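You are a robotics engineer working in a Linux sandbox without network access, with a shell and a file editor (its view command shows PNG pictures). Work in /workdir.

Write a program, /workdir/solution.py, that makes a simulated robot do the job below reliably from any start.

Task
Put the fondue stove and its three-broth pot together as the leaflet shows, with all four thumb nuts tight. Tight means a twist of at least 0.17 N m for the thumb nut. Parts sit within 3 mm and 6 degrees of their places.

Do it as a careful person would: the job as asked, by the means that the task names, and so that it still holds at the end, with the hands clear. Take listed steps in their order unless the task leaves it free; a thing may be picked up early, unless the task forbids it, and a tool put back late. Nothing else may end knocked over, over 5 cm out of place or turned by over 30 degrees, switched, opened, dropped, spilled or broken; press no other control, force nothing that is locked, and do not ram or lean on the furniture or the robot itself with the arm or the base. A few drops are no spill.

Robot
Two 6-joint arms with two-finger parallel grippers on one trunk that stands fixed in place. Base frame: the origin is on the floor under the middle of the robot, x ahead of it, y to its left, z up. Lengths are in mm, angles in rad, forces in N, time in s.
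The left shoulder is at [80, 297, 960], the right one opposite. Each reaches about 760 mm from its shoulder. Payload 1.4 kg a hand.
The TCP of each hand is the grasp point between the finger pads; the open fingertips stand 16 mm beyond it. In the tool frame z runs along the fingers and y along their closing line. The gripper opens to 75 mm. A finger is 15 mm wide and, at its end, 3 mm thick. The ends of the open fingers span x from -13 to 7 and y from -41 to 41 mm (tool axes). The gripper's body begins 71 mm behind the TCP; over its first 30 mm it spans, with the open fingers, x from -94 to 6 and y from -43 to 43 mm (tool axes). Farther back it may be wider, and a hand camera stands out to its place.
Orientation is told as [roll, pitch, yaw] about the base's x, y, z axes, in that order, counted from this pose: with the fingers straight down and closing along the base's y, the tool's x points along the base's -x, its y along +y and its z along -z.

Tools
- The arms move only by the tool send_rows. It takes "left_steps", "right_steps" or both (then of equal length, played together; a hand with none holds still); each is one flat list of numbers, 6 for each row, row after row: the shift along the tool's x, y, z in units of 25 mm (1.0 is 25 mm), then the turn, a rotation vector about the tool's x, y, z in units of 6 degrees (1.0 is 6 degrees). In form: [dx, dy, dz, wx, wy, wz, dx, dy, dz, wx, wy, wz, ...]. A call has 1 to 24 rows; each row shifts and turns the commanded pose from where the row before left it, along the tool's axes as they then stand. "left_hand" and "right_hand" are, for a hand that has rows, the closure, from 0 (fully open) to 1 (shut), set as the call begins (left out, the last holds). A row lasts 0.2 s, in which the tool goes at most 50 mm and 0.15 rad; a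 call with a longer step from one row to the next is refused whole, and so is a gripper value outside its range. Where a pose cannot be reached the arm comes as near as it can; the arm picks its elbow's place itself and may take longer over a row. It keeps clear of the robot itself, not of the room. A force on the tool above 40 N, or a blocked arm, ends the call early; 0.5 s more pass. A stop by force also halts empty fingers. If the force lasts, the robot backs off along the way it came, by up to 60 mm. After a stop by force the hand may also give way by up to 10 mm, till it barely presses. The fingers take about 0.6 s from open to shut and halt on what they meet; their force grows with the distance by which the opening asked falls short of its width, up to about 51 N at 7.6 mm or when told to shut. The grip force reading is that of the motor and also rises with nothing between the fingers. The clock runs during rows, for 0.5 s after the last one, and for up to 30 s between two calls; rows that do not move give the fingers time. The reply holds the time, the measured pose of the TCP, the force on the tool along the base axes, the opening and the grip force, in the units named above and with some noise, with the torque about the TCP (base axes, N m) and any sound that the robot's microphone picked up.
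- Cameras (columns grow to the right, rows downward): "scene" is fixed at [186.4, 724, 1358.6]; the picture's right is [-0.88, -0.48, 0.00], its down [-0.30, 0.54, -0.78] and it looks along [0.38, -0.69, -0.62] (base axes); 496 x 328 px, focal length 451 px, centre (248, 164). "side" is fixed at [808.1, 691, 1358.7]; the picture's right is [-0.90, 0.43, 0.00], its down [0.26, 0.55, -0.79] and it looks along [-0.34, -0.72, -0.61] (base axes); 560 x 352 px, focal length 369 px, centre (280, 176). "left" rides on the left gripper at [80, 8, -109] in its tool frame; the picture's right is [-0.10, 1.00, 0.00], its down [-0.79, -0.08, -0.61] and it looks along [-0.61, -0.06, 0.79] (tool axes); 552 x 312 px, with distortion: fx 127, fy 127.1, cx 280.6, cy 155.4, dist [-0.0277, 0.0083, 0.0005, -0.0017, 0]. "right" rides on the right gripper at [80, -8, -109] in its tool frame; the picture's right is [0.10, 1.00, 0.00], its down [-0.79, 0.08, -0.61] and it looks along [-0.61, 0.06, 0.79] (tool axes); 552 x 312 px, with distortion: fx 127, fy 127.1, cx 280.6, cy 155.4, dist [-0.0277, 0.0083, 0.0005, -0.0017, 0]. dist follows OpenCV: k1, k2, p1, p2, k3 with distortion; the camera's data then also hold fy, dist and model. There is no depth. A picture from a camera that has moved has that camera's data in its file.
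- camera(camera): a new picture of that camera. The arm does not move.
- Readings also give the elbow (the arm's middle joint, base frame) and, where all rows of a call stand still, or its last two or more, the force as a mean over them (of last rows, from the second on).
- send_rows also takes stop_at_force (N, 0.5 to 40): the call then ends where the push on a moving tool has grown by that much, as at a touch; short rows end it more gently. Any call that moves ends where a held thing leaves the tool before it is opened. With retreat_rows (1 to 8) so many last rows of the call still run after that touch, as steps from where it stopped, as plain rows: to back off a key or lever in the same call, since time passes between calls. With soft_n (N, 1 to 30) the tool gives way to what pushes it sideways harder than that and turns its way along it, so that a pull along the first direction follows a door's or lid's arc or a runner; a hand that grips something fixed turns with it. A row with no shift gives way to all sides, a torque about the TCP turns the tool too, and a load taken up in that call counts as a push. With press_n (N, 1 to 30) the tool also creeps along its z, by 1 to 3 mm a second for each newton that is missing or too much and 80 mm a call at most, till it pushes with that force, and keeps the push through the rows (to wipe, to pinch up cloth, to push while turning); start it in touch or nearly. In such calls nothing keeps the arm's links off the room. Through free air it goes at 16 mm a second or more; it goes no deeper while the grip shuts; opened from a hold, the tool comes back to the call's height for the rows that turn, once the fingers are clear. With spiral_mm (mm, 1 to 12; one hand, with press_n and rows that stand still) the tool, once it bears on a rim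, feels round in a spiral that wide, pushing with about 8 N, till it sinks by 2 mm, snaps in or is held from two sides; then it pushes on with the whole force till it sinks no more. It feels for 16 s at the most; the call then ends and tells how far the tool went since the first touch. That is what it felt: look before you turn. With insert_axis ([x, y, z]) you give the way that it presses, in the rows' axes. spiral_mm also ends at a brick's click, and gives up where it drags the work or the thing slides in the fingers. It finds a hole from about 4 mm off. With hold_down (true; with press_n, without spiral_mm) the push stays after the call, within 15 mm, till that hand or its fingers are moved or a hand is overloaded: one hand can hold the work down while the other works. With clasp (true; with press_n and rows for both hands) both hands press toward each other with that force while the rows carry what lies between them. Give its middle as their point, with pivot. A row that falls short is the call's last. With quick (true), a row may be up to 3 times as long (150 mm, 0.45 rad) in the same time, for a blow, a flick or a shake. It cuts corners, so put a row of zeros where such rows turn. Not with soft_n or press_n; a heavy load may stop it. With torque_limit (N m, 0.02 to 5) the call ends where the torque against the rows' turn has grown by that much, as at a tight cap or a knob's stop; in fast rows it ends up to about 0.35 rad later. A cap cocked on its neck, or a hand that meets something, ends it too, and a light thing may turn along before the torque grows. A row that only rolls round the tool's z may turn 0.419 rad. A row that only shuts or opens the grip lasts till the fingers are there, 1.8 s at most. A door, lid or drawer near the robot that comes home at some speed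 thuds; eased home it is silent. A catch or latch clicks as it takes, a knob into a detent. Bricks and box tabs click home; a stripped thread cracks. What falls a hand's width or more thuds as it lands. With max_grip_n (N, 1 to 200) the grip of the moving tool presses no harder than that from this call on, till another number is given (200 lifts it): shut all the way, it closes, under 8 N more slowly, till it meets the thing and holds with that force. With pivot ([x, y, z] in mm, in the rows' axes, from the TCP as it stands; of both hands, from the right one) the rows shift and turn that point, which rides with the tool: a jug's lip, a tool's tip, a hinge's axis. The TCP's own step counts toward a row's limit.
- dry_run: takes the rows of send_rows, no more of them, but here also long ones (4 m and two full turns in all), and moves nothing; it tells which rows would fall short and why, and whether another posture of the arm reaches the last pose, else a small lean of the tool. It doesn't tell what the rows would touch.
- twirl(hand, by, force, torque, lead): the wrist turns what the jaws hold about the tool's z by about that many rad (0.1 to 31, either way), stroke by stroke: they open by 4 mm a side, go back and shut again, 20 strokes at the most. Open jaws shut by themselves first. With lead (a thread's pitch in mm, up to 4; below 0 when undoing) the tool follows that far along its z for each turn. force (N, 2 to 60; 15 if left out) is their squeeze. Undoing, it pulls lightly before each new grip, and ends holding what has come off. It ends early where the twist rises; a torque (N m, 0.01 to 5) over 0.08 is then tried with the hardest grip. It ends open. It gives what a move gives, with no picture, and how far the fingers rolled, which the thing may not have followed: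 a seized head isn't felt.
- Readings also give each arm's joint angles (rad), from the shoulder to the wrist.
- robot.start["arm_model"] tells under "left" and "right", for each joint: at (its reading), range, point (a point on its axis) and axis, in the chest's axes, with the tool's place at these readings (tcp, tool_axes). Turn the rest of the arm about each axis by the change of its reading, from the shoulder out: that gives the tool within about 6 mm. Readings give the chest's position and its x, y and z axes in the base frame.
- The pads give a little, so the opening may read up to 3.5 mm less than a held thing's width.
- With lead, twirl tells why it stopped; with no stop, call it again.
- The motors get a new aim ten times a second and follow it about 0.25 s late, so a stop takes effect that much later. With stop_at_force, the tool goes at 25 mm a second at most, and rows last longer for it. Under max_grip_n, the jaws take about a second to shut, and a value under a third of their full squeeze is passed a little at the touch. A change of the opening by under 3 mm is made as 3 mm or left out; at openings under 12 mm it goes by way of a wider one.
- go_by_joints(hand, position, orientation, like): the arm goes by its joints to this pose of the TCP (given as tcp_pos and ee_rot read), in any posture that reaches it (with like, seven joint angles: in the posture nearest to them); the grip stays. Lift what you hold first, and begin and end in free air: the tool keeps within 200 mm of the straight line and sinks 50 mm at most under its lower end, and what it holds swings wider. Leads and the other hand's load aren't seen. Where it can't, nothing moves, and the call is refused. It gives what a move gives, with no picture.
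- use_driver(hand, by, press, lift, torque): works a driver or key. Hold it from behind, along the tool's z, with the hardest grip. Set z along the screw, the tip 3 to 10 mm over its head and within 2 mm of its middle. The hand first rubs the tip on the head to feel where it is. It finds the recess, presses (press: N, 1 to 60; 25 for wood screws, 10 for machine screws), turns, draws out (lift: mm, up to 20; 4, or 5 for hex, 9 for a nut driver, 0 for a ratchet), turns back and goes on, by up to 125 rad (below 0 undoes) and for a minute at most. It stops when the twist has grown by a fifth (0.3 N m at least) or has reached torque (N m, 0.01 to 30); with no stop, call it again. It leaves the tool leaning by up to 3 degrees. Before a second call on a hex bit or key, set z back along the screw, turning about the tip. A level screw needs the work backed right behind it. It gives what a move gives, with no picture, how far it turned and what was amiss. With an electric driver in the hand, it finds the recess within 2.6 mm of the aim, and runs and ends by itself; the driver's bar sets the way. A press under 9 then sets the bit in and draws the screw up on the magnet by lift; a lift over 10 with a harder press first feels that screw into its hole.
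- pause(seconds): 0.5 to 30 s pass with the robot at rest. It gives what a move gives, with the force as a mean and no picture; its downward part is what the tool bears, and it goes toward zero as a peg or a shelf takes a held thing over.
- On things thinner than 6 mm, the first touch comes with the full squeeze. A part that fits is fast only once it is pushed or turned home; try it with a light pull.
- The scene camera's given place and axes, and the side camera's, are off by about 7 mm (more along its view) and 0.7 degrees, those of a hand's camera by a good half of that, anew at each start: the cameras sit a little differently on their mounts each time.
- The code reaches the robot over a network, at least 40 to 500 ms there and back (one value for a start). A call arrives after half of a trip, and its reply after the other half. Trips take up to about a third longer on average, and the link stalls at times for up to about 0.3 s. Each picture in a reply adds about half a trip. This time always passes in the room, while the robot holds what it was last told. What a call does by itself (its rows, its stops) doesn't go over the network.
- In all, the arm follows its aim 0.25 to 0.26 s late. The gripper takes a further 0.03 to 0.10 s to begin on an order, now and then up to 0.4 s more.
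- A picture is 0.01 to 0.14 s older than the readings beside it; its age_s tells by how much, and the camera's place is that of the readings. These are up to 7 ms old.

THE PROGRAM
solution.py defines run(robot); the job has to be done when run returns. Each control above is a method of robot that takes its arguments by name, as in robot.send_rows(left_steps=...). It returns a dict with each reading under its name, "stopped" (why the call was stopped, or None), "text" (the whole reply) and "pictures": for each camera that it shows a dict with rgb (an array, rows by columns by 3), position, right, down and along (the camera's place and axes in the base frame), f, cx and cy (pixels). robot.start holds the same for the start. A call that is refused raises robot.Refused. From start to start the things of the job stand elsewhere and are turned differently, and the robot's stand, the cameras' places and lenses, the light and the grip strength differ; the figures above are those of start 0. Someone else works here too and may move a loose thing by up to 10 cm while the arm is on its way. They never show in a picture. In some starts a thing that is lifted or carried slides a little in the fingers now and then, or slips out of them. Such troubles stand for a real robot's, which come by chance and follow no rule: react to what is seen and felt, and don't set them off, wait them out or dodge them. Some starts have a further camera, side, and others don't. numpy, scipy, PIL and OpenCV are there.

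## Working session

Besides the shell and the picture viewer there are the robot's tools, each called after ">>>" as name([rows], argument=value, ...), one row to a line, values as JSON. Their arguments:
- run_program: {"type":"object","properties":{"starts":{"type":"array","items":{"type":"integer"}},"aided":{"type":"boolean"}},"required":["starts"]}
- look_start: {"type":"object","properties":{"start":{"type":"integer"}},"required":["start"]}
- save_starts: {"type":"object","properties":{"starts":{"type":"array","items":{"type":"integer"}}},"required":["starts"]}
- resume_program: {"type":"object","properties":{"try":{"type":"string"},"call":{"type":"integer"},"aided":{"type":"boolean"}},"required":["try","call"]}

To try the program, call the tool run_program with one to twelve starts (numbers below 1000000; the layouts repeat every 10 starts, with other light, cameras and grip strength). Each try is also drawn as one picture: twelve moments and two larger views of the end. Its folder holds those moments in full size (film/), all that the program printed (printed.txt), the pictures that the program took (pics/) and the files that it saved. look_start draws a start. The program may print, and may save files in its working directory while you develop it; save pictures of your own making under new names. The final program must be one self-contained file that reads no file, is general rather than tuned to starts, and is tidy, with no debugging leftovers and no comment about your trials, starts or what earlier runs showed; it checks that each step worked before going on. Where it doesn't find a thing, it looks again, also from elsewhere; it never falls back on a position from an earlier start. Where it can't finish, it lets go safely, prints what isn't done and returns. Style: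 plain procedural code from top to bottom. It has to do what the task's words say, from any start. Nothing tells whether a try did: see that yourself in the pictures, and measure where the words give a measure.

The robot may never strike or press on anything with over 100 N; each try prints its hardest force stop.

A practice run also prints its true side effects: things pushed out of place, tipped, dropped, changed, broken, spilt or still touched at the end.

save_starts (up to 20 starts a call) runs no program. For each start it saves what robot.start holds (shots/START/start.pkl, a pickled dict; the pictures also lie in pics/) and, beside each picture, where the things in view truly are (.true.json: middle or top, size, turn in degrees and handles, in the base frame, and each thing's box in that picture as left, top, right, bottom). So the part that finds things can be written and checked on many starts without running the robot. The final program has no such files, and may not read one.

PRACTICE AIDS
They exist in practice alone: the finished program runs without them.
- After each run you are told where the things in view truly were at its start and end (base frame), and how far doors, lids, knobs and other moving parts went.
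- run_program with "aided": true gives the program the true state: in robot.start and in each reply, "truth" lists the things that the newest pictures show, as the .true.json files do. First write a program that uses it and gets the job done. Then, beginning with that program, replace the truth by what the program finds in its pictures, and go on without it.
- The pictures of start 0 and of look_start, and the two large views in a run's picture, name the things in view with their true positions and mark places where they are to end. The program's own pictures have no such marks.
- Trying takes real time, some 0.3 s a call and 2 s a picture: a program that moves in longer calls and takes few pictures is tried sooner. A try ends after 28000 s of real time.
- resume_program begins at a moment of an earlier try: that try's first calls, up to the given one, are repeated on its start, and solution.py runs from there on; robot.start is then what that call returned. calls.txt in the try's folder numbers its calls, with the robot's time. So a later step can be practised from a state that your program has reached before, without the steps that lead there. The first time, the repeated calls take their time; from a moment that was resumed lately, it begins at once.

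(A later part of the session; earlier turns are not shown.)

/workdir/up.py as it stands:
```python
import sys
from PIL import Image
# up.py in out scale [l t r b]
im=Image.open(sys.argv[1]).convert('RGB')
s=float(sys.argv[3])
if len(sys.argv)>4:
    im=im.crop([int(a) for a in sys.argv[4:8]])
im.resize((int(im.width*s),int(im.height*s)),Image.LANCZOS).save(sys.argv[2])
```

```bash
cd /workdir
python3 - <<'E'
import pickle,numpy as np
np.set_printoptions(precision=1,suppress=True)
s=pickle.load(open('shots/8/start.pkl','rb'))
c=s['pictures']['scene']
def ray(c,u,v): return c['along']+c['right']*(u-c['cx'])/c['f']+c['down']*(v-c['cy'])/c['f']
def onz(c,u,v,z):
    d=ray(c,u,v);return c['position']+d*(z-c['position'][2])/d[2]
for uv in [(388,578),(448,300),(530,465),(685,467),(683,348),(540,347),(795,180),(855,650)]: print(onz(c,uv[0]/2.5,uv[1]/2.5,745))
for uv in [(135,422),(275,123)]: print([onz(c,uv[0]/2.5,uv[1]/2.5,z) for z in (900,950,1000)])
E
cat > exp_lib.py <<'E'
import numpy as np, pickle, time
from scipy.spatial.transform import Rotation as Rot
np.set_printoptions(precision=3,suppress=True,linewidth=170)
R0=np.diag([-1.,1.,-1.])
def rotv(v): return Rot.from_rotvec(v).as_matrix()
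def rpy2R(e): return Rot.from_euler('xyz',e).as_matrix()@R0
def R2rpy(R): return Rot.from_matrix(R@R0).as_euler('xyz')
def ori(yaw,tilt,spin=0):
    return rotv([0,0,np.radians(yaw)])@rotv([0,-np.radians(tilt),0])@R0@rotv([0,0,np.radians(spin)])
S={}
LOG=[]
def init(robot):
    S['robot']=robot;S['r']=robot.start
    for h in('left','right'): S[h]=meas(h)
    LOG.append(('start',{},robot.start))
def meas(h): return np.array(S['r'][h+'_tcp_pos']),rpy2R(S['r'][h+'_ee_rot'])
def call(name,**k):
    r=getattr(S['robot'],name)(**k)
    if name!='dry_run' and 'left_tcp_pos' in r: S['r']=r
    LOG.append((name,k,r))
    return r
def rows(p0,Ra,p1,Rb,step=40,astep=0.13):
    w=Rot.from_matrix(Ra.T@Rb).as_rotvec()
    n=max(1,int(np.ceil(max(np.linalg.norm(p1-p0)/step,np.linalg.norm(w)/astep))))
    out=[];R=Ra
    for i in range(n):
        out.append(np.r_[R.T@(p1-p0)/n/25,w/n/np.radians(6)]);R=R@rotv(w/n)
    return out
def move(h,p,R=None,step=40,tail=0,**k):
    p0,Ra=S[h];p=np.array(p,float)
    if R is None:R=Ra
    rs=rows(p0,Ra,p,R,step)+[np.zeros(6)]*tail
    for i in range(0,len(rs),24):
        r=call('send_rows',**{h+'_steps':[float(x) for x in np.ravel(rs[i:i+24])]},**k)
    S[h]=(p,R)
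    pm,Rm=meas(h)
    print(h,'t',r['t'],'cmd',p,'err',pm-p,np.degrees(Rot.from_matrix(Rm@R.T).as_rotvec()),'F',r[h+'_ft_force'],'w',r[h+'_gripper_width'],r['stopped'],list(r.get('pictures',{})))
    return r
def save():
    pickle.dump(LOG,open('log.pkl','wb'))
E
cat > e1.py <<'E'
def run(robot):
    init(robot)
    try:
        r=move('left',[300,400,1000],ori(0,10));print(r['text'])
        r=move('right',[300,-350,1000],ori(0,10))
        r=call('camera',camera='scene');print(r['text'],list(r))
        call('camera',camera='side')
        for i in range(4): move('right',S['right'][0]+[0,0,0])
        for i in range(5): move('right',S['right'][0]+[2,0,0])
        for i in range(5): move('right',S['right'][0]+[-2,0,0])
        for i in range(5): move('right',S['right'][0]+[0,2,0])
        for i in range(5): move('right',S['right'][0]+[0,0,2])
        for i in range(5): move('right',S['right'][0]+[0,0,-2])
        r=call('dry_run',right_steps=[-20,0,0,0,0,0]);print(r)
        move('right',[500,-200,1020],ori(20,40))
        call('camera',camera='right')
        move('right',[600,-100,1020],ori(20,55))
        call('camera',camera='right')
        move('right',[720,-80,1000],ori(15,75))
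        call('camera',camera='right')
        move('right',[780,-80,960],ori(15,85))
        call('camera',camera='right')
        move('right',[760,-80,900],ori(15,75))
        call('camera',camera='right')
        call('camera',camera='scene')
        move('right',[700,-80,1000],ori(15,75))
        move('right',[400,-350,1000],ori(0,20))
        move('left',[600,150,1020],ori(-15,55))
        call('camera',camera='left')
        move('left',[780,80,960],ori(-15,85))
        call('camera',camera='left')
        move('left',[760,80,900],ori(-15,75))
        call('camera',camera='left')
        move('left',[600,150,1020],ori(-15,55))
    finally: save()
E
cat exp_lib.py e1.py > solution.py
```

```text
[810.4 184.7 745. ]
[ 808.1 -227.3  745. ]
[675.8  38.3 745. ]
[499.6  37.1 745. ]
[ 497.7 -147.3  745. ]
[ 679.  -144.9  745. ]
[ 320.4 -498.4  745. ]
[338.3 252.6 745. ]
[array([1036.9,  106.1,  900. ]), array([1001. ,  144.7,  950. ]), array([ 965.2,  183.2, 1000. ])]
[array([1037.1, -394.3,  900. ]), array([1001.2, -318.1,  950. ]), array([ 965.3, -241.9, 1000. ])]
```

>>> run_program(starts=[8], aided=true)

```text
start 8: the program ran to its end; ended at 71 s after 54 calls; force stops 0; side effects: none; picture: runs/003_start8/film.png
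truly, at the start (base frame, mm): steel drip dish middle [786.0, 295.0, 750.0], turned 12.0 degrees; black burner cup middle [428.0, -116.0, 754.0], turned 69.0 degrees; blue fuel tin middle [437.0, -22.0, 759.0], turned 110.0 degrees; brass flame cover middle [431.0, 62.0, 749.0], turned -90.0 degrees; snuffer lid middle [483.0, 282.0, 751.0], turned -47.0 degrees; wooden leg middle [555.0, 271.0, 780.0], turned -43.0 degrees; wooden leg middle [416.0, 304.0, 780.0], turned -163.0 degrees; wooden leg middle [664.0, 292.0, 780.0], turned -82.0 degrees; wooden leg middle [417.0, 190.0, 780.0], turned 123.0 degrees; black support ring middle [708.0, 137.0, 745.0], turned 178.0 degrees; red enamel pot middle [705.0, -261.0, 785.0], turned -89.0 degrees; three-way divider middle [500.0, -401.0, 788.0], turned -62.0 degrees; splash guard middle [471.0, -245.0, 751.0], turned -90.0 degrees; thumb nut middle [512.0, 109.0, 746.0], turned -42.0 degrees; thumb nut middle [606.0, 299.0, 746.0], turned 69.0 degrees; thumb nut middle [411.0, 123.0, 746.0], turned 95.0 degrees
truly, at the end (base frame, mm): steel drip dish middle [786.0, 295.0, 750.0], turned 12.0 degrees; black burner cup middle [428.0, -116.0, 754.0], turned 69.0 degrees; blue fuel tin middle [437.0, -22.0, 759.0], turned 110.0 degrees; brass flame cover middle [431.0, 62.0, 749.0], turned -90.0 degrees; snuffer lid middle [483.0, 282.0, 751.0], turned -47.0 degrees; wooden leg middle [555.0, 271.0, 780.0], turned -43.0 degrees; wooden leg middle [416.0, 304.0, 780.0], turned -163.0 degrees; wooden leg middle [664.0, 292.0, 780.0], turned -82.0 degrees; wooden leg middle [417.0, 190.0, 780.0], turned 123.0 degrees; black support ring middle [708.0, 137.0, 745.0], turned 178.0 degrees; red enamel pot middle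 [705.0, -261.0, 785.0], turned -89.0 degrees; three-way divider middle [500.0, -401.0, 788.0], turned -62.0 degrees; splash guard middle [471.0, -245.0, 751.0], turned -90.0 degrees; thumb nut middle [512.0, 109.0, 746.0], turned -42.0 degrees; thumb nut middle [606.0, 299.0, 746.0], turned 69.0 degrees; thumb nut middle [411.0, 123.0, 746.0], turned 95.0 degrees
], 'size': [22.0, 22.0, 80.0], 'yaw': -82.0, 'tilt': 0, 'foot_top_z': [740.0, 820.0]}, {'name': 'wooden leg', 'centre': [417.0, 190.0, 780.0], 'size': [22.0, 22.0, 80.0], 'yaw': 123.0, 'tilt': 0, 'foot_top_z': [740.0, 820.0]}, {'name': 'black support ring', 'centre': [708.0, 137.0, 745.0], 'size': [159.0, 159.0, 10.0], 'yaw': 178.0, 'tilt': 0, 'foot_top_z': [740.0, 750.0]}, {'name': 'red enamel pot', 'centre': [705.0, -261.0, 785.0], 'size': [200.0, 140.0, 90.0], 'yaw': -89.0, 'tilt': 0, 'foot_top_z': [740.0, 830.0]}, {'name': 'three-way divider', 'centre': [500.0, -401.0, 788.0], 'size': [114.0, 99.0, 96.0], 'yaw': -62.0, 'tilt': 0, 'foot_top_z': [740.0, 836.0]}, {'name': 'splash guard', 'centre': [471.0, -245.0, 751.0], 'size': [144.0, 144.0, 23.0], 'yaw': -90.0, 'tilt': 0, 'foot_top_z': [740.0, 763.0]}, {'name': 'thumb nut', 'centre': [512.0, 109.0, 746.0], 'size': [25.0, 25.0, 13.0], 'yaw': -42.0, 'tilt': 0, 'foot_top_z': [740.0, 753.0]}, {'name': 'thumb nut', 'centre': [606.0, 299.0, 746.0], 'size': [25.0, 25.0, 13.0], 'yaw': 69.0, 'tilt': 0, 'foot_top_z': [740.0, 753.0]}, {'name': 'thumb nut', 'centre': [411.0, 123.0, 746.0], 'size': [25.0, 25.0, 13.0], 'yaw': 95.0, 'tilt': 0, 'foot_top_z': [740.0, 753.0]}], 'pictures': {}}
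right t 44.2 cmd [ 500. -200. 1020.] err [-6.3 -1.1 -2.8] [-0.169  1.407 -0.781] F [-2.4, 0.5, -1.5] w 74.9 None []
right t 46.7 cmd [ 600. -100. 1020.] err [-6.4 -1.4 -4. ] [-0.594  1.303  0.831] F [-3.3, -1.6, -1.8] w 74.9 None []
right t 49.1 cmd [ 720.  -80. 1000.] err [-5.3 -0.4 -6.2] [-1.125  1.759  0.666] F [-3.6, -2.0, 0.0] w 74.9 None []
right t 51.3 cmd [780. -80. 960.] err [-2.9 -1.2 -9.2] [-0.531  2.438 -0.623] F [-6.8, -0.7, -0.2] w 74.9 None []
right t 53.6 cmd [760. -80. 900.] err [1.  0.1 2.5] [-0.009 -0.835 -0.016] F [0.9, 0.0, -0.1] w 74.9 None []
right t 56.6 cmd [ 700.  -80. 1000.] err [4.1 1.3 4.2] [ 0.088 -1.643  0.343] F [3.9, 1.1, -0.3] w 74.9 None []
right t 59.8 cmd [ 400. -350. 1000.] err [ 5.8  0.2 -2.1] [-0.224 -1.083 -1.112] F [-0.6, 0.9, -1.2] w 74.9 None []
left t 62.8 cmd [ 600.  150. 1020.] err [-5.9 -0.8 -4.2] [ 0.26   1.588 -0.759] F [-2.8, 1.1, -0.9] w 74.9 None []
left t 65.6 cmd [780.  80. 960.] err [-3.7 -0.4 -4.2] [ 0.457  1.748 -0.584] F [-4.0, 1.6, 0.1] w 74.9 None []
left t 67.7 cmd [760.  80. 900.] err [ 2.2 -1.5  9.3] [-0.239 -1.48  -0.606] F [0.3, 0.2, 0.7] w 74.9 None []
left t 70.7 cmd [ 600.  150. 1020.] err [ 7.8 -1.8  5.7] [-0.407 -2.267  0.389] F [4.0, -0.8, 0.9] w 74.9 None []
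```

```bash
cd /workdir; ls runs/003_start8 runs/003_start8/pics; cut -c1-260 runs/003_start8/printed.txt | head -90
```

```text
runs/003_start8:
calls.txt
film
film.png
log.pkl
pics
printed.txt
solution.py

runs/003_start8/pics:
000_left.json
000_left.png
000_right.json
000_right.png
000_scene.json
000_scene.png
000_side.json
000_side.png
003_scene.json
003_scene.png
004_side.json
004_side.png
042_right.json
042_right.png
045_right.json
045_right.png
047_right.json
047_right.png
049_right.json
049_right.png
052_right.json
052_right.png
053_scene.json
053_scene.png
058_left.json
058_left.png
061_left.json
061_left.png
063_left.json
063_left.png
left t 1.8 cmd [ 300.  400. 1000.] err [ 0.7  1.1 -0.7] [0.901 0.158 1.762] F [-0.9, -0.3, -1.2] w 74.9 None []
t: 1.8
left_tcp_pos: [300.7, 401.1, 999.3]
left_ee_rot: [0.016, -0.172, 0.028]
left_ft_force: [-0.9, -0.3, -1.2]
left_moment: [0.0, -0.04, 0.03]
left_gripper_width: 74.9
left_grasp_force: 0.1
left_joint angles: [-0.368, -0.037, 0.0, 1.768, 1.243, 1.527, -0.337]
left_elbow: [70.0, 304.0, 1224.1]
right_tcp_pos: [315.9, -109.9, 960.3]
right_ee_rot: [0.01, -0.004, 0.009]
right_ft_force: [0.2, 0.3, 0.2]
right_moment: [0.03, -0.01, 0.0]
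right_gripper_width: 74.9
right_grasp_force: 0.0
right_joint angles: [0.564, 0.312, 0.0, 1.539, 1.281, 1.564, 0.555]
right_elbow: [146.0, -246.0, 1211.1]
left joints allow a turn about the tool's z of: [1.745, -2.618]
chest position: [-0.1, 0.1, 959.9]
chest axes: [[1.0, 0.0, 0.0], [0.0, 1.0, 0.0], [0.0, 0.0, 1.0]]
right t 4.1 cmd [ 300. -350. 1000.] err [-1.3  0.  -2.9] [-0.498  0.726 -1.805] F [0.3, 0.0, -0.6] w 74.9 None []
taken ['stopped', 'text', 'taken', 'truth', 'pictures']
right t 6.8 cmd [ 300. -350. 1000.] err [-1.1 -0.7 -2.6] [-0.394  0.49  -0.469] F [-0.5, -0.4, -1.5] w 74.9 None []
right t 8.0 cmd [ 300. -350. 1000.] err [-1.  -0.7 -2.5] [-0.394  0.49  -0.469] F [1.5, -0.6, -1.1] w 74.9 None []
right t 9.1 cmd [ 300. -350. 1000.] err [-1.  -0.7 -2.4] [-0.394  0.49  -0.469] F [-1.0, 0.0, 0.0] w 74.9 None []
right t 10.4 cmd [ 300. -350. 1000.] err [-0.9 -0.7 -2.3] [-0.394  0.49  -0.469] F [0.2, -0.4, -0.5] w 74.9 None []
right t 11.7 cmd [ 302. -350. 1000.] err [-1.4 -0.2 -1.8] [-0.395  0.318 -0.24 ] F [-2.1, -0.3, -1.9] w 74.9 None []
right t 12.9 cmd [ 304. -350. 1000.] err [-1.1 -0.6 -1.1] [-0.395  0.203 -0.241] F [-2.1, -0.1, -1.7] w 74.9 None []
right t 14.1 cmd [ 306. -350. 1000.] err [-1.6 -0.4 -1.3] [-0.395  0.317 -0.126] F [-2.8, -0.2, -0.4] w 74.9 None []
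right t 15.3 cmd [ 308. -350. 1000.] err [-1.4 -1.1 -0.5] [-0.395  0.203 -0.184] F [-1.8, 1.0, -1.5] w 74.9 None []
right t 16.6 cmd [ 310. -350. 1000.] err [-1.6 -0.6 -0.9] [-0.395  0.317 -0.069] F [-2.7, 0.3, -2.0] w 74.9 None []
right t 17.9 cmd [ 308. -350. 1000.] err [ 0.4 -0.6 -0.5] [-0.395  0.202 -0.069] F [0.7, 0.5, -0.2] w 74.9 None []
right t 19.0 cmd [ 306. -350. 1000.] err [ 1.  -0.6 -0.7] [-0.395  0.203 -0.184] F [1.5, -0.7, 0.3] w 74.9 None []
right t 20.2 cmd [ 304. -350. 1000.] err [ 1.1 -0.5 -0.2] [-0.395  0.088 -0.184] F [2.6, -0.1, 0.8] w 74.9 None []
right t 21.4 cmd [ 302. -350. 1000.] err [ 1.3 -0.5 -0.3] [-0.395 -0.026 -0.299] F [2.7, -0.3, 1.1] w 74.9 None []
right t 22.6 cmd [ 300. -350. 1000.] err [ 1.4 -0.5 -0.2] [-0.395 -0.026 -0.299] F [2.2, -0.8, 1.7] w 74.9 None []
right t 23.8 cmd [ 300. -348. 1000.] err [ 1.2 -1.4 -0.4] [-0.395  0.031 -0.07 ] F [2.1, -1.6, 1.0] w 74.9 None []
right t 25.1 cmd [ 300. -346. 1000.] err [ 1.1 -1.9 -0.8] [-0.395  0.087  0.16 ] F [2.2, 0.3, 0.8] w 74.9 None []
right t 26.4 cmd [ 300. -344. 1000.] err [ 0.6 -2.  -1.1] [-0.282  0.087  0.352] F [1.6, -1.8, 0.5] w 74.9 None []
right t 27.6 cmd [ 300. -342. 1000.] err [ 0.8 -1.6 -0.4] [-0.282 -0.085  0.351] F [2.1, -2.0, 0.6] w 74.9 None []
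right t 28.8 cmd [ 300. -340. 1000.] err [ 0.5 -2.  -0.6] [-0.169  0.03   0.371] F [2.7, -0.7, 1.4] w 74.9 None []
right t 30.1 cmd [ 300. -340. 1002.] err [ 0.4 -1.2 -2.6] [-0.169  0.03   0.371] F [-0.2, -0.8, -1.1] w 74.9 None []
right t 31.4 cmd [ 300. -340. 1004.] err [ 1.2 -1.6 -1.7] [-0.225 -0.085  0.247] F [-0.5, 0.5, -1.6] w 74.9 None []
right t 32.6 cmd [ 300. -340. 1006.] err [ 1.  -1.5 -1.6] [-0.225 -0.199  0.246] F [-0.9, -0.5, -1.4] w 74.9 None []
right t 33.8 cmd [ 300. -340. 1008.] err [ 0.7 -1.5 -1.5] [-0.225 -0.199  0.246] F [-1.1, 0.3, -1.1] w 74.9 None []
right t 35.0 cmd [ 300. -340. 1010.] err [ 0.8 -1.  -1. ] [-0.224 -0.314  0.361] F [-1.2, -1.1, -2.2] w 74.9 None []
right t 36.3 cmd [ 300. -340. 1008.] err [ 0.4 -0.9  0.6] [-0.169 -0.085  0.371] F [0.6, 0.2, 1.8] w 74.9 None []
right t 37.6 cmd [ 300. -340. 1006.] err [-1.7 -0.5  0.1] [-0.114  0.374  0.267] F [0.5, -0.4, 1.7] w 74.9 None []
right t 38.8 cmd [ 300. -340. 1004.] err [-1.4 -0.1  0.8] [-0.114  0.431  0.382] F [1.1, -0.7, 1.2] w 74.9 None []
right t 40.0 cmd [ 300. -340. 1002.] err [-1.6 -0.3  0.7] [-0.114  0.489  0.267] F [1.7, -1.1, 1.3] w 74.9 None []
right t 41.2 cmd [ 300. -340. 1000.] err [-1.8 -0.3 -0.1] [-0.114  0.603  0.267] F [1.1, -0.8, 1.5] w 74.9 None []
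{'stopped': None, 'text': 'right hand would fall short: row 1 (row 1: joint 4 at its end (1 is at the shoulder); short by 337.0 mm and 0.0 rad; no clear posture reaches the last pose from here)', 'right hand would fall short': 'row 1 (row 1: joint 4 at its end
right t 44.2 cmd [ 500. -200. 1020.] err [-6.3 -1.1 -2.8] [-0.169  1.407 -0.781] F [-2.4, 0.5, -1.5] w 74.9 None []
right t 46.7 cmd [ 600. -100. 1020.] err [-6.4 -1.4 -4. ] [-0.594  1.303  0.831] F [-3.3, -1.6, -1.8] w 74.9 None []
right t 49.1 cmd [ 720.  -80. 1000.] err [-5.3 -0.4 -6.2] [-1.125  1.759  0.666] F [-3.6, -2.0, 0.0] w 74.9 None []
right t 51.3 cmd [780. -80. 960.] err [-2.9 -1.2 -9.2] [-0.531  2.438 -0.623] F [-6.8, -0.7, -0.2] w 74.9 None []
right t 53.6 cmd [760. -80. 900.] err [1.  0.1 2.5] [-0.009 -0.835 -0.016] F [0.9, 0.0, -0.1] w 74.9 None []
right t 56.6 cmd [ 700.  -80. 1000.] err [4.1 1.3 4.2] [ 0.088 -1.643  0.343] F [3.9, 1.1, -0.3] w 74.9 None []
right t 59.8 cmd [ 400. -350. 1000.] err [ 5.8  0.2 -2.1] [-0.224 -1.083 -1.112] F [-0.6, 0.9, -1.2] w 74.9 None []
left t 62.8 cmd [ 600.  150. 1020.] err [-5.9 -0.8 -4.2] [ 0.26   1.588 -0.759] F [-2.8, 1.1, -0.9] w 74.9 None []
left t 65.6 cmd [780.  80. 960.] err [-3.7 -0.4 -4.2] [ 0.457  1.748 -0.584] F [-4.0, 1.6, 0.1] w 74.9 None []
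left t 67.7 cmd [760.  80. 900.] err [ 2.2 -1.5  9.3] [-0.239 -1.48  -0.606] F [0.3, 0.2, 0.7] w 74.9 None []
left t 70.7 cmd [ 600.  150. 1020.] err [ 7.8 -1.8  5.7] [-0.407 -2.267  0.389] F [4.0, -0.8, 0.9] w 74.9 None []
```

```bash
cd /workdir; cat > mont.py <<'E'
import sys
from PIL import Image, ImageDraw
# mont.py out cols scale rot files...   (file may carry :l,t,r,b)
out,cols,s,rot=sys.argv[1],int(sys.argv[2]),float(sys.argv[3]),int(sys.argv[4])
ims=[]
for f in sys.argv[5:]:
    f,_,c=f.partition(':')
    im=Image.open(f).convert('RGB')
    if c: im=im.crop([int(x) for x in c.split(',')])
    im=im.resize((int(im.width*s),int(im.height*s)),Image.BICUBIC).rotate(rot)
    ImageDraw.Draw(im).text((2,2),f.split('/')[-1],fill=(255,255,0))
    ims.append(im)
W=max(i.width for i in ims);H=max(i.height for i in ims)
M=Image.new('RGB',(W*cols,H*((len(ims)+cols-1)//cols)))
for k,i in enumerate(ims): M.paste(i,((k%cols)*W,(k//cols)*H))
M.save(out)
E
P=runs/003_start8/pics; python3 mont.py v/m.png 3 1 180 $P/04*_right.png $P/052_right.png $P/05*_left.png $P/06*_left.png
```

```text
(no output)
```

View /workdir/v/m.png

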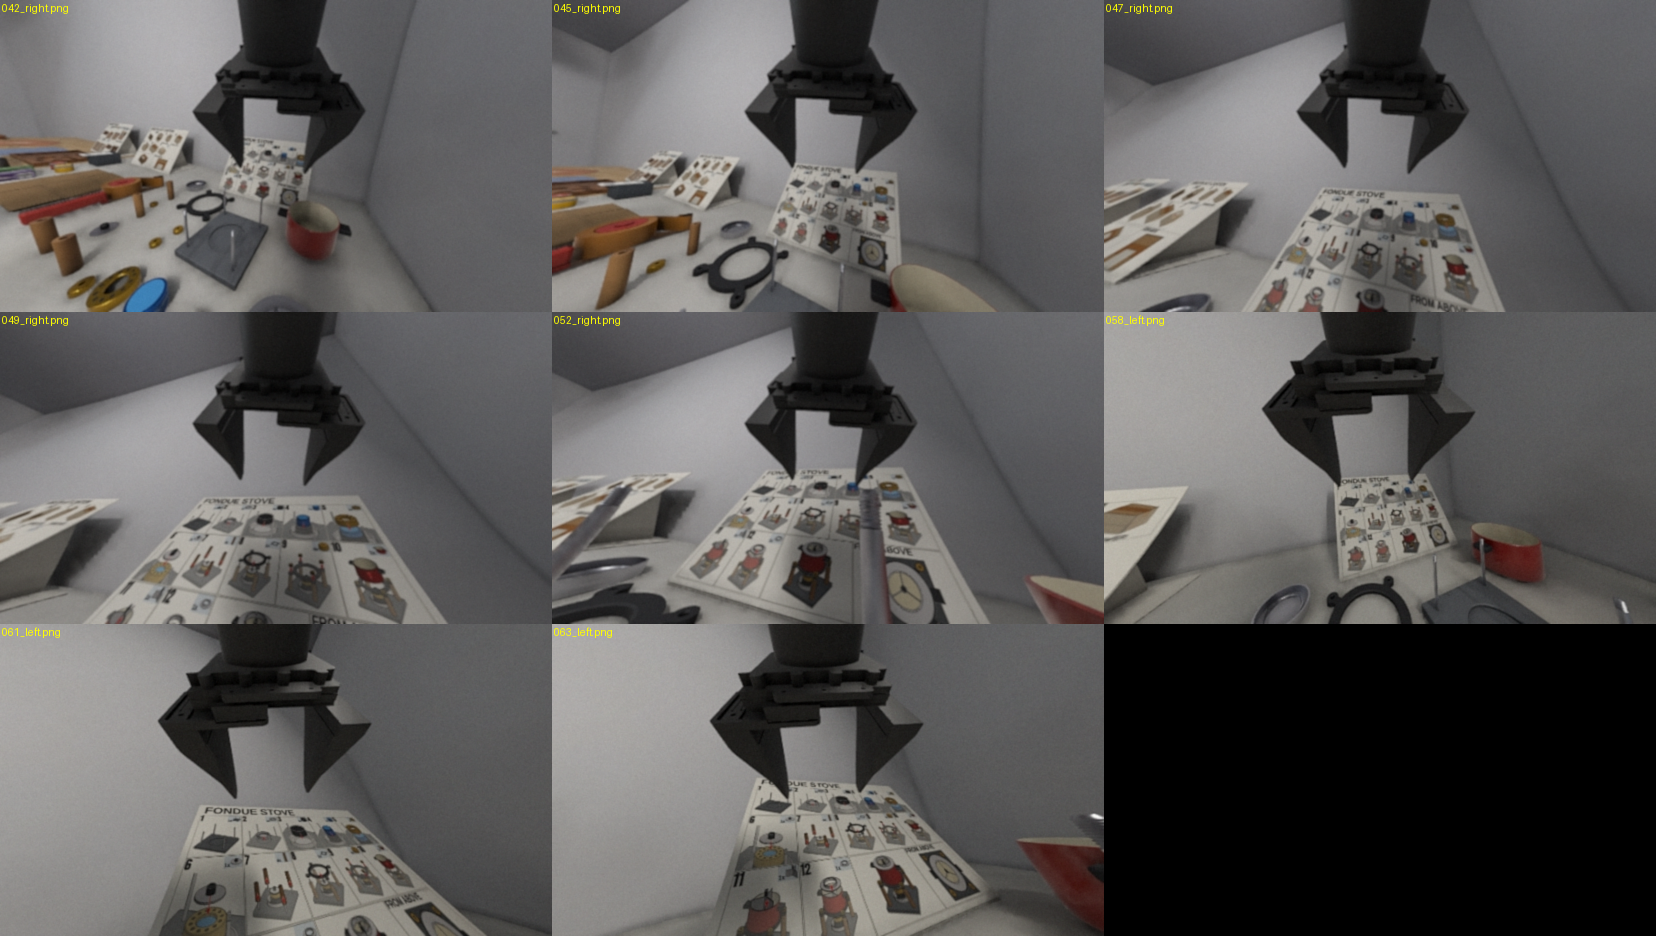

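```bash
cd /workdir; cat > leaf.py <<'E'
import cv2,numpy as np,json,glob
def undist(f):
    c=json.load(open(f.replace('.png','.json')));im=cv2.imread(f)
    K=np.array([[c['f'],0,c['cx']],[0,c.get('fy',c['f']),c['cy']],[0,0,1]])
    if 'dist' in c:
        K2=K.copy();K2[:2]*=2
        m1,m2=cv2.initUndistortRectifyMap(K,np.array(c['dist']),None,K2,(1104,624),cv2.CV_32FC1)
        return cv2.remap(im,m1,m2,cv2.INTER_CUBIC)[::-1,::-1].copy()
    return cv2.resize(im,None,fx=2,fy=2,interpolation=cv2.INTER_CUBIC)
P='runs/003_start8/pics/'
a=undist(P+'063_left.png');b=undist(P+'052_right.png');c=undist(P+'049_right.png');d=undist(P+'061_left.png')
cv2.imwrite('v/m.png',np.vstack([np.hstack([a[270:,100:950],b[270:,100:950]]),np.hstack([c[270:,100:950],d[270:,100:950]])]))
E
python3 leaf.py
```

```text
(no output)
```

View /workdir/v/m.png

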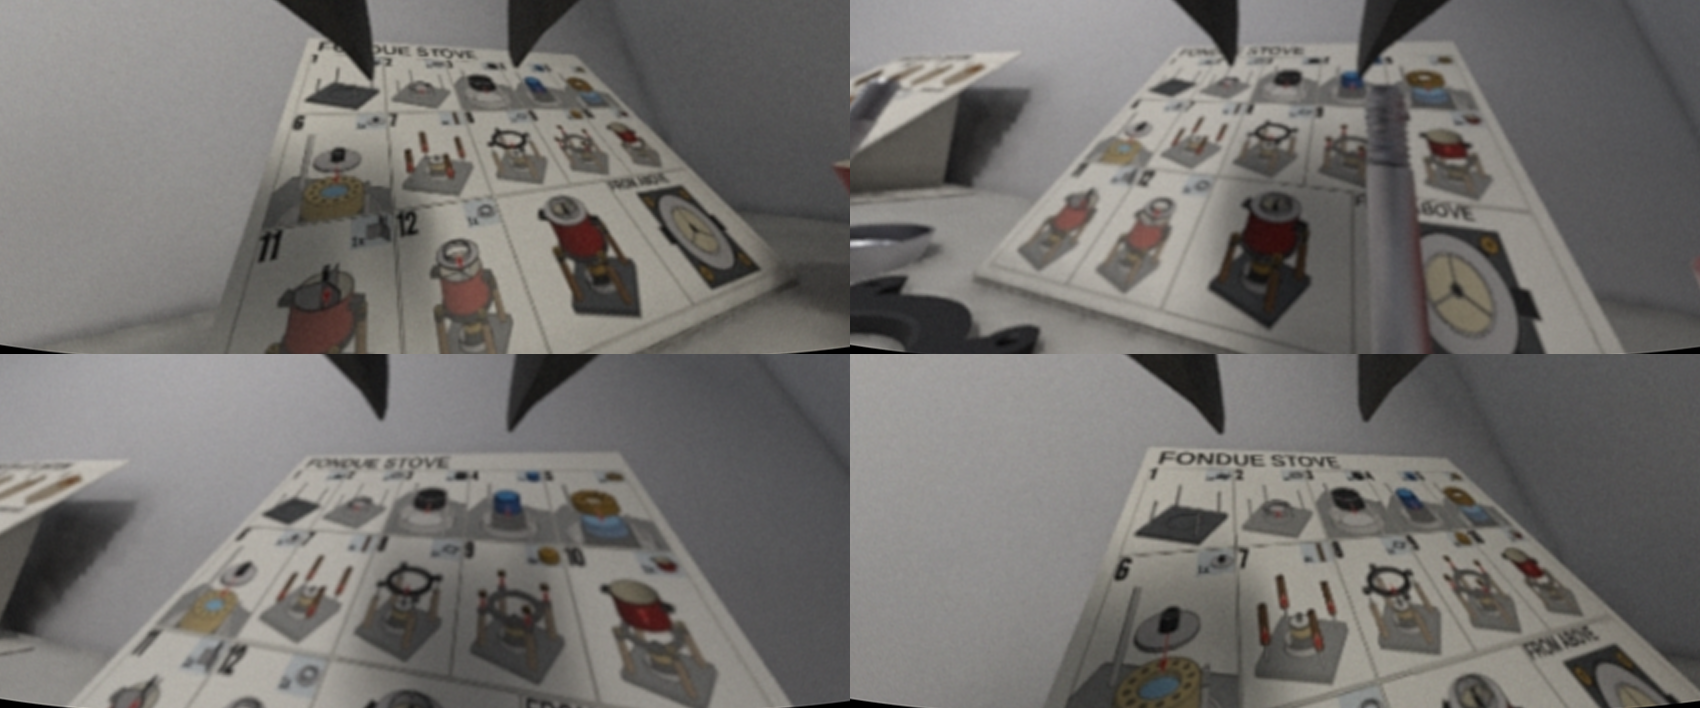

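```bash
cd /workdir; cat >> leaf.py <<'E'
W,H=1400,1000
def warp(im,src,dst): 
    Hm=cv2.findHomography(np.float32(src),np.float32(dst))[0];return Hm
s0=cv2.imread('shots/0/pics/000_scene.png')
s6=cv2.imread('shots/8/pics/000_scene.png')
H8=warp(s6,np.array([(135,422),(275,123),(448,300),(388,578)])/2.5,[(0,0),(W,0),(W,H),(0,H)])
T=cv2.warpPerspective(s6,H8,(W,H),flags=cv2.INTER_CUBIC)
def prep(i):
    g=cv2.resize(cv2.cvtColor(i,cv2.COLOR_BGR2GRAY),None,fx=.25,fy=.25,interpolation=cv2.INTER_AREA).astype(np.float32)
    return g/cv2.GaussianBlur(g,(0,0),20)
def refine(im,Hm,T):
    for k in (15,9,5):
        w=cv2.warpPerspective(im,Hm,(W,H),flags=cv2.INTER_CUBIC,borderMode=cv2.BORDER_REPLICATE)
        m=cv2.warpPerspective(np.ones(im.shape[:2],np.uint8),np.diag([.25,.25,1])@Hm,(W//4,H//4))
        cc,M=cv2.findTransformECC(prep(T),prep(w),np.eye(3,dtype=np.float32),cv2.MOTION_HOMOGRAPHY,(3,100,1e-5),m,k)
        Hm=np.diag([4,4,1.])@np.linalg.inv(M)@np.diag([.25,.25,1])@Hm
    print(cc)
    return Hm,cv2.warpPerspective(im,Hm,(W,H),flags=cv2.INTER_LANCZOS4)
H0=warp(s0,np.array([(65,112),(520,-50),(680,265),(320,520)])/3,[(0,0),(W,0),(W,H),(0,H)])
H0,w0=refine(s0,H0,T)
Ha=warp(a,np.array([(305,38),(585,55),(795,278),(150,520)])+[100,270],[(0,0),(W,0),(W,H),(0,H)])
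Ha,wa=refine(a,Ha,T)
Hb=warp(b,np.array([(328,42),(605,40),(830,450),(125,275)])+[100,270],[(0,0),(W,0),(W,H),(0,H)])
Hb,wb=refine(b,Hb,T)
cv2.imwrite('v/a.png',w0)
cv2.imwrite('v/m.png',np.vstack([x[600:] for x in (w0,wa,wb)]))
E
python3 leaf.py
```

```text
0.9618310833007876
0.8499263734233643
0.7737661749060567
```

View /workdir/v/m.png

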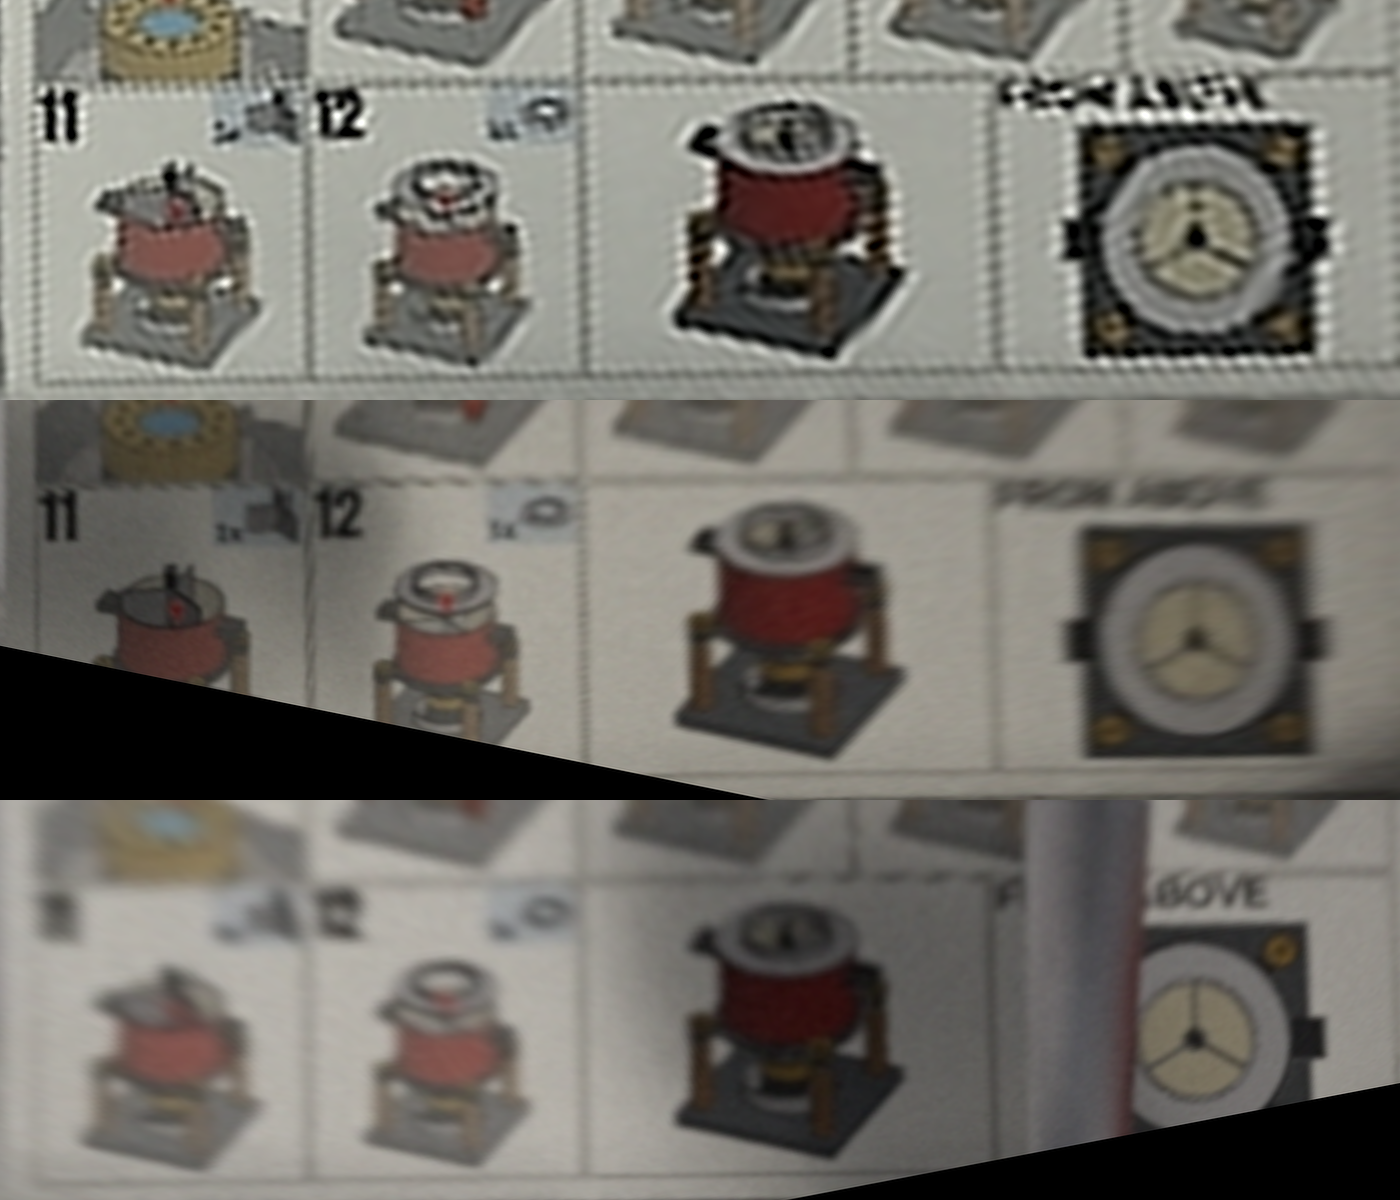

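```bash
cd /workdir; cat >> leaf.py <<'E'
Hc=warp(c,np.array([(308,100),(620,97),(900,600),(-80,520)])+[100,270],[(0,0),(W,0),(W,H),(0,H)])
Hc=warp(c,np.array([(308,100),(620,97),(470,215),(258,178),(428,152)])+[100,270],[(0,0),(W,0),(860,385),(35,385),(715,235)])
Hc,wc=refine(c,Hc,T)
Hd=warp(d,np.array([(300,92),(598,103),(278,200),(675,292),(376,194)])+[100,270],[(0,0),(W,0),(35,385),(1000,680),(310,385)])
Hd,wd=refine(d,Hd,T)
cv2.imwrite('v/m.png',np.vstack([np.hstack([wd[80:700,:580],wc[80:700,580:]]),w0[80:700]]))
E
python3 leaf.py
```

```text
0.9618310833007876
0.8499263734233643
0.7737661749060567
0.9165881241093837
0.9170339596024788
```

View /workdir/v/m.png

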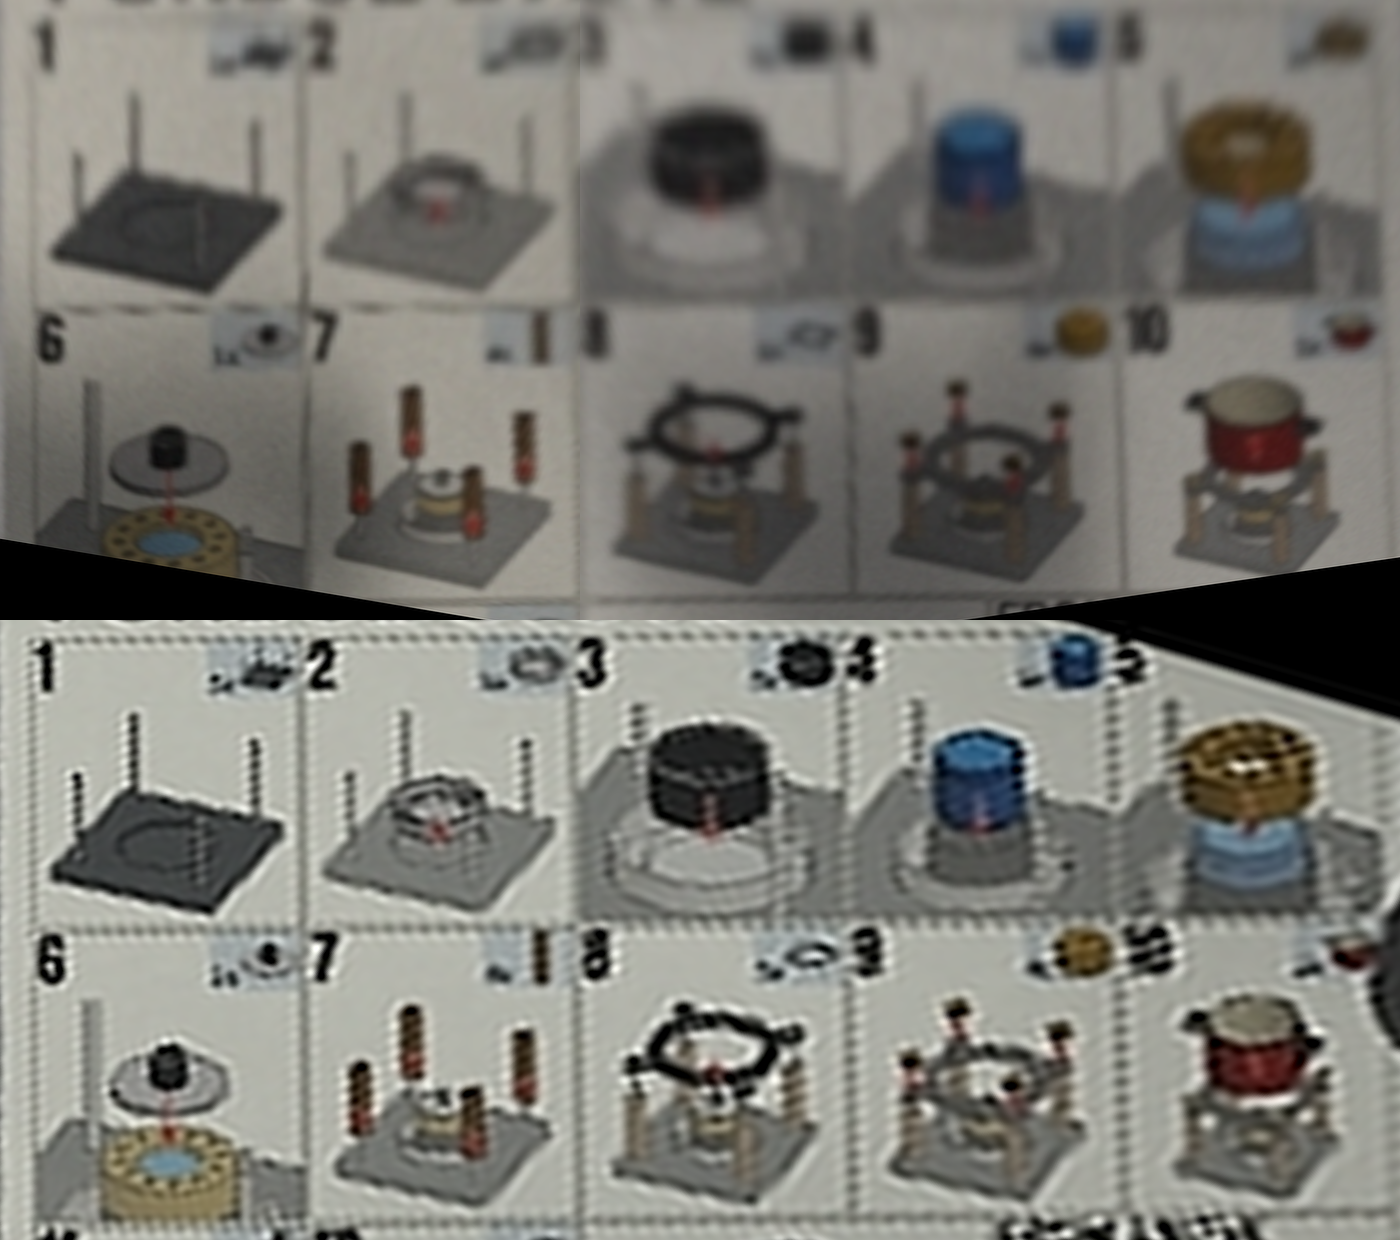

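```bash
cd /workdir
python3 mont.py v/m.png 2 1.6 0 shots/6/pics/000_side.png shots/9/pics/000_side.png shots/6/pics/000_right.png shots/9/pics/000_scene.png
```

```text
(no output)
```

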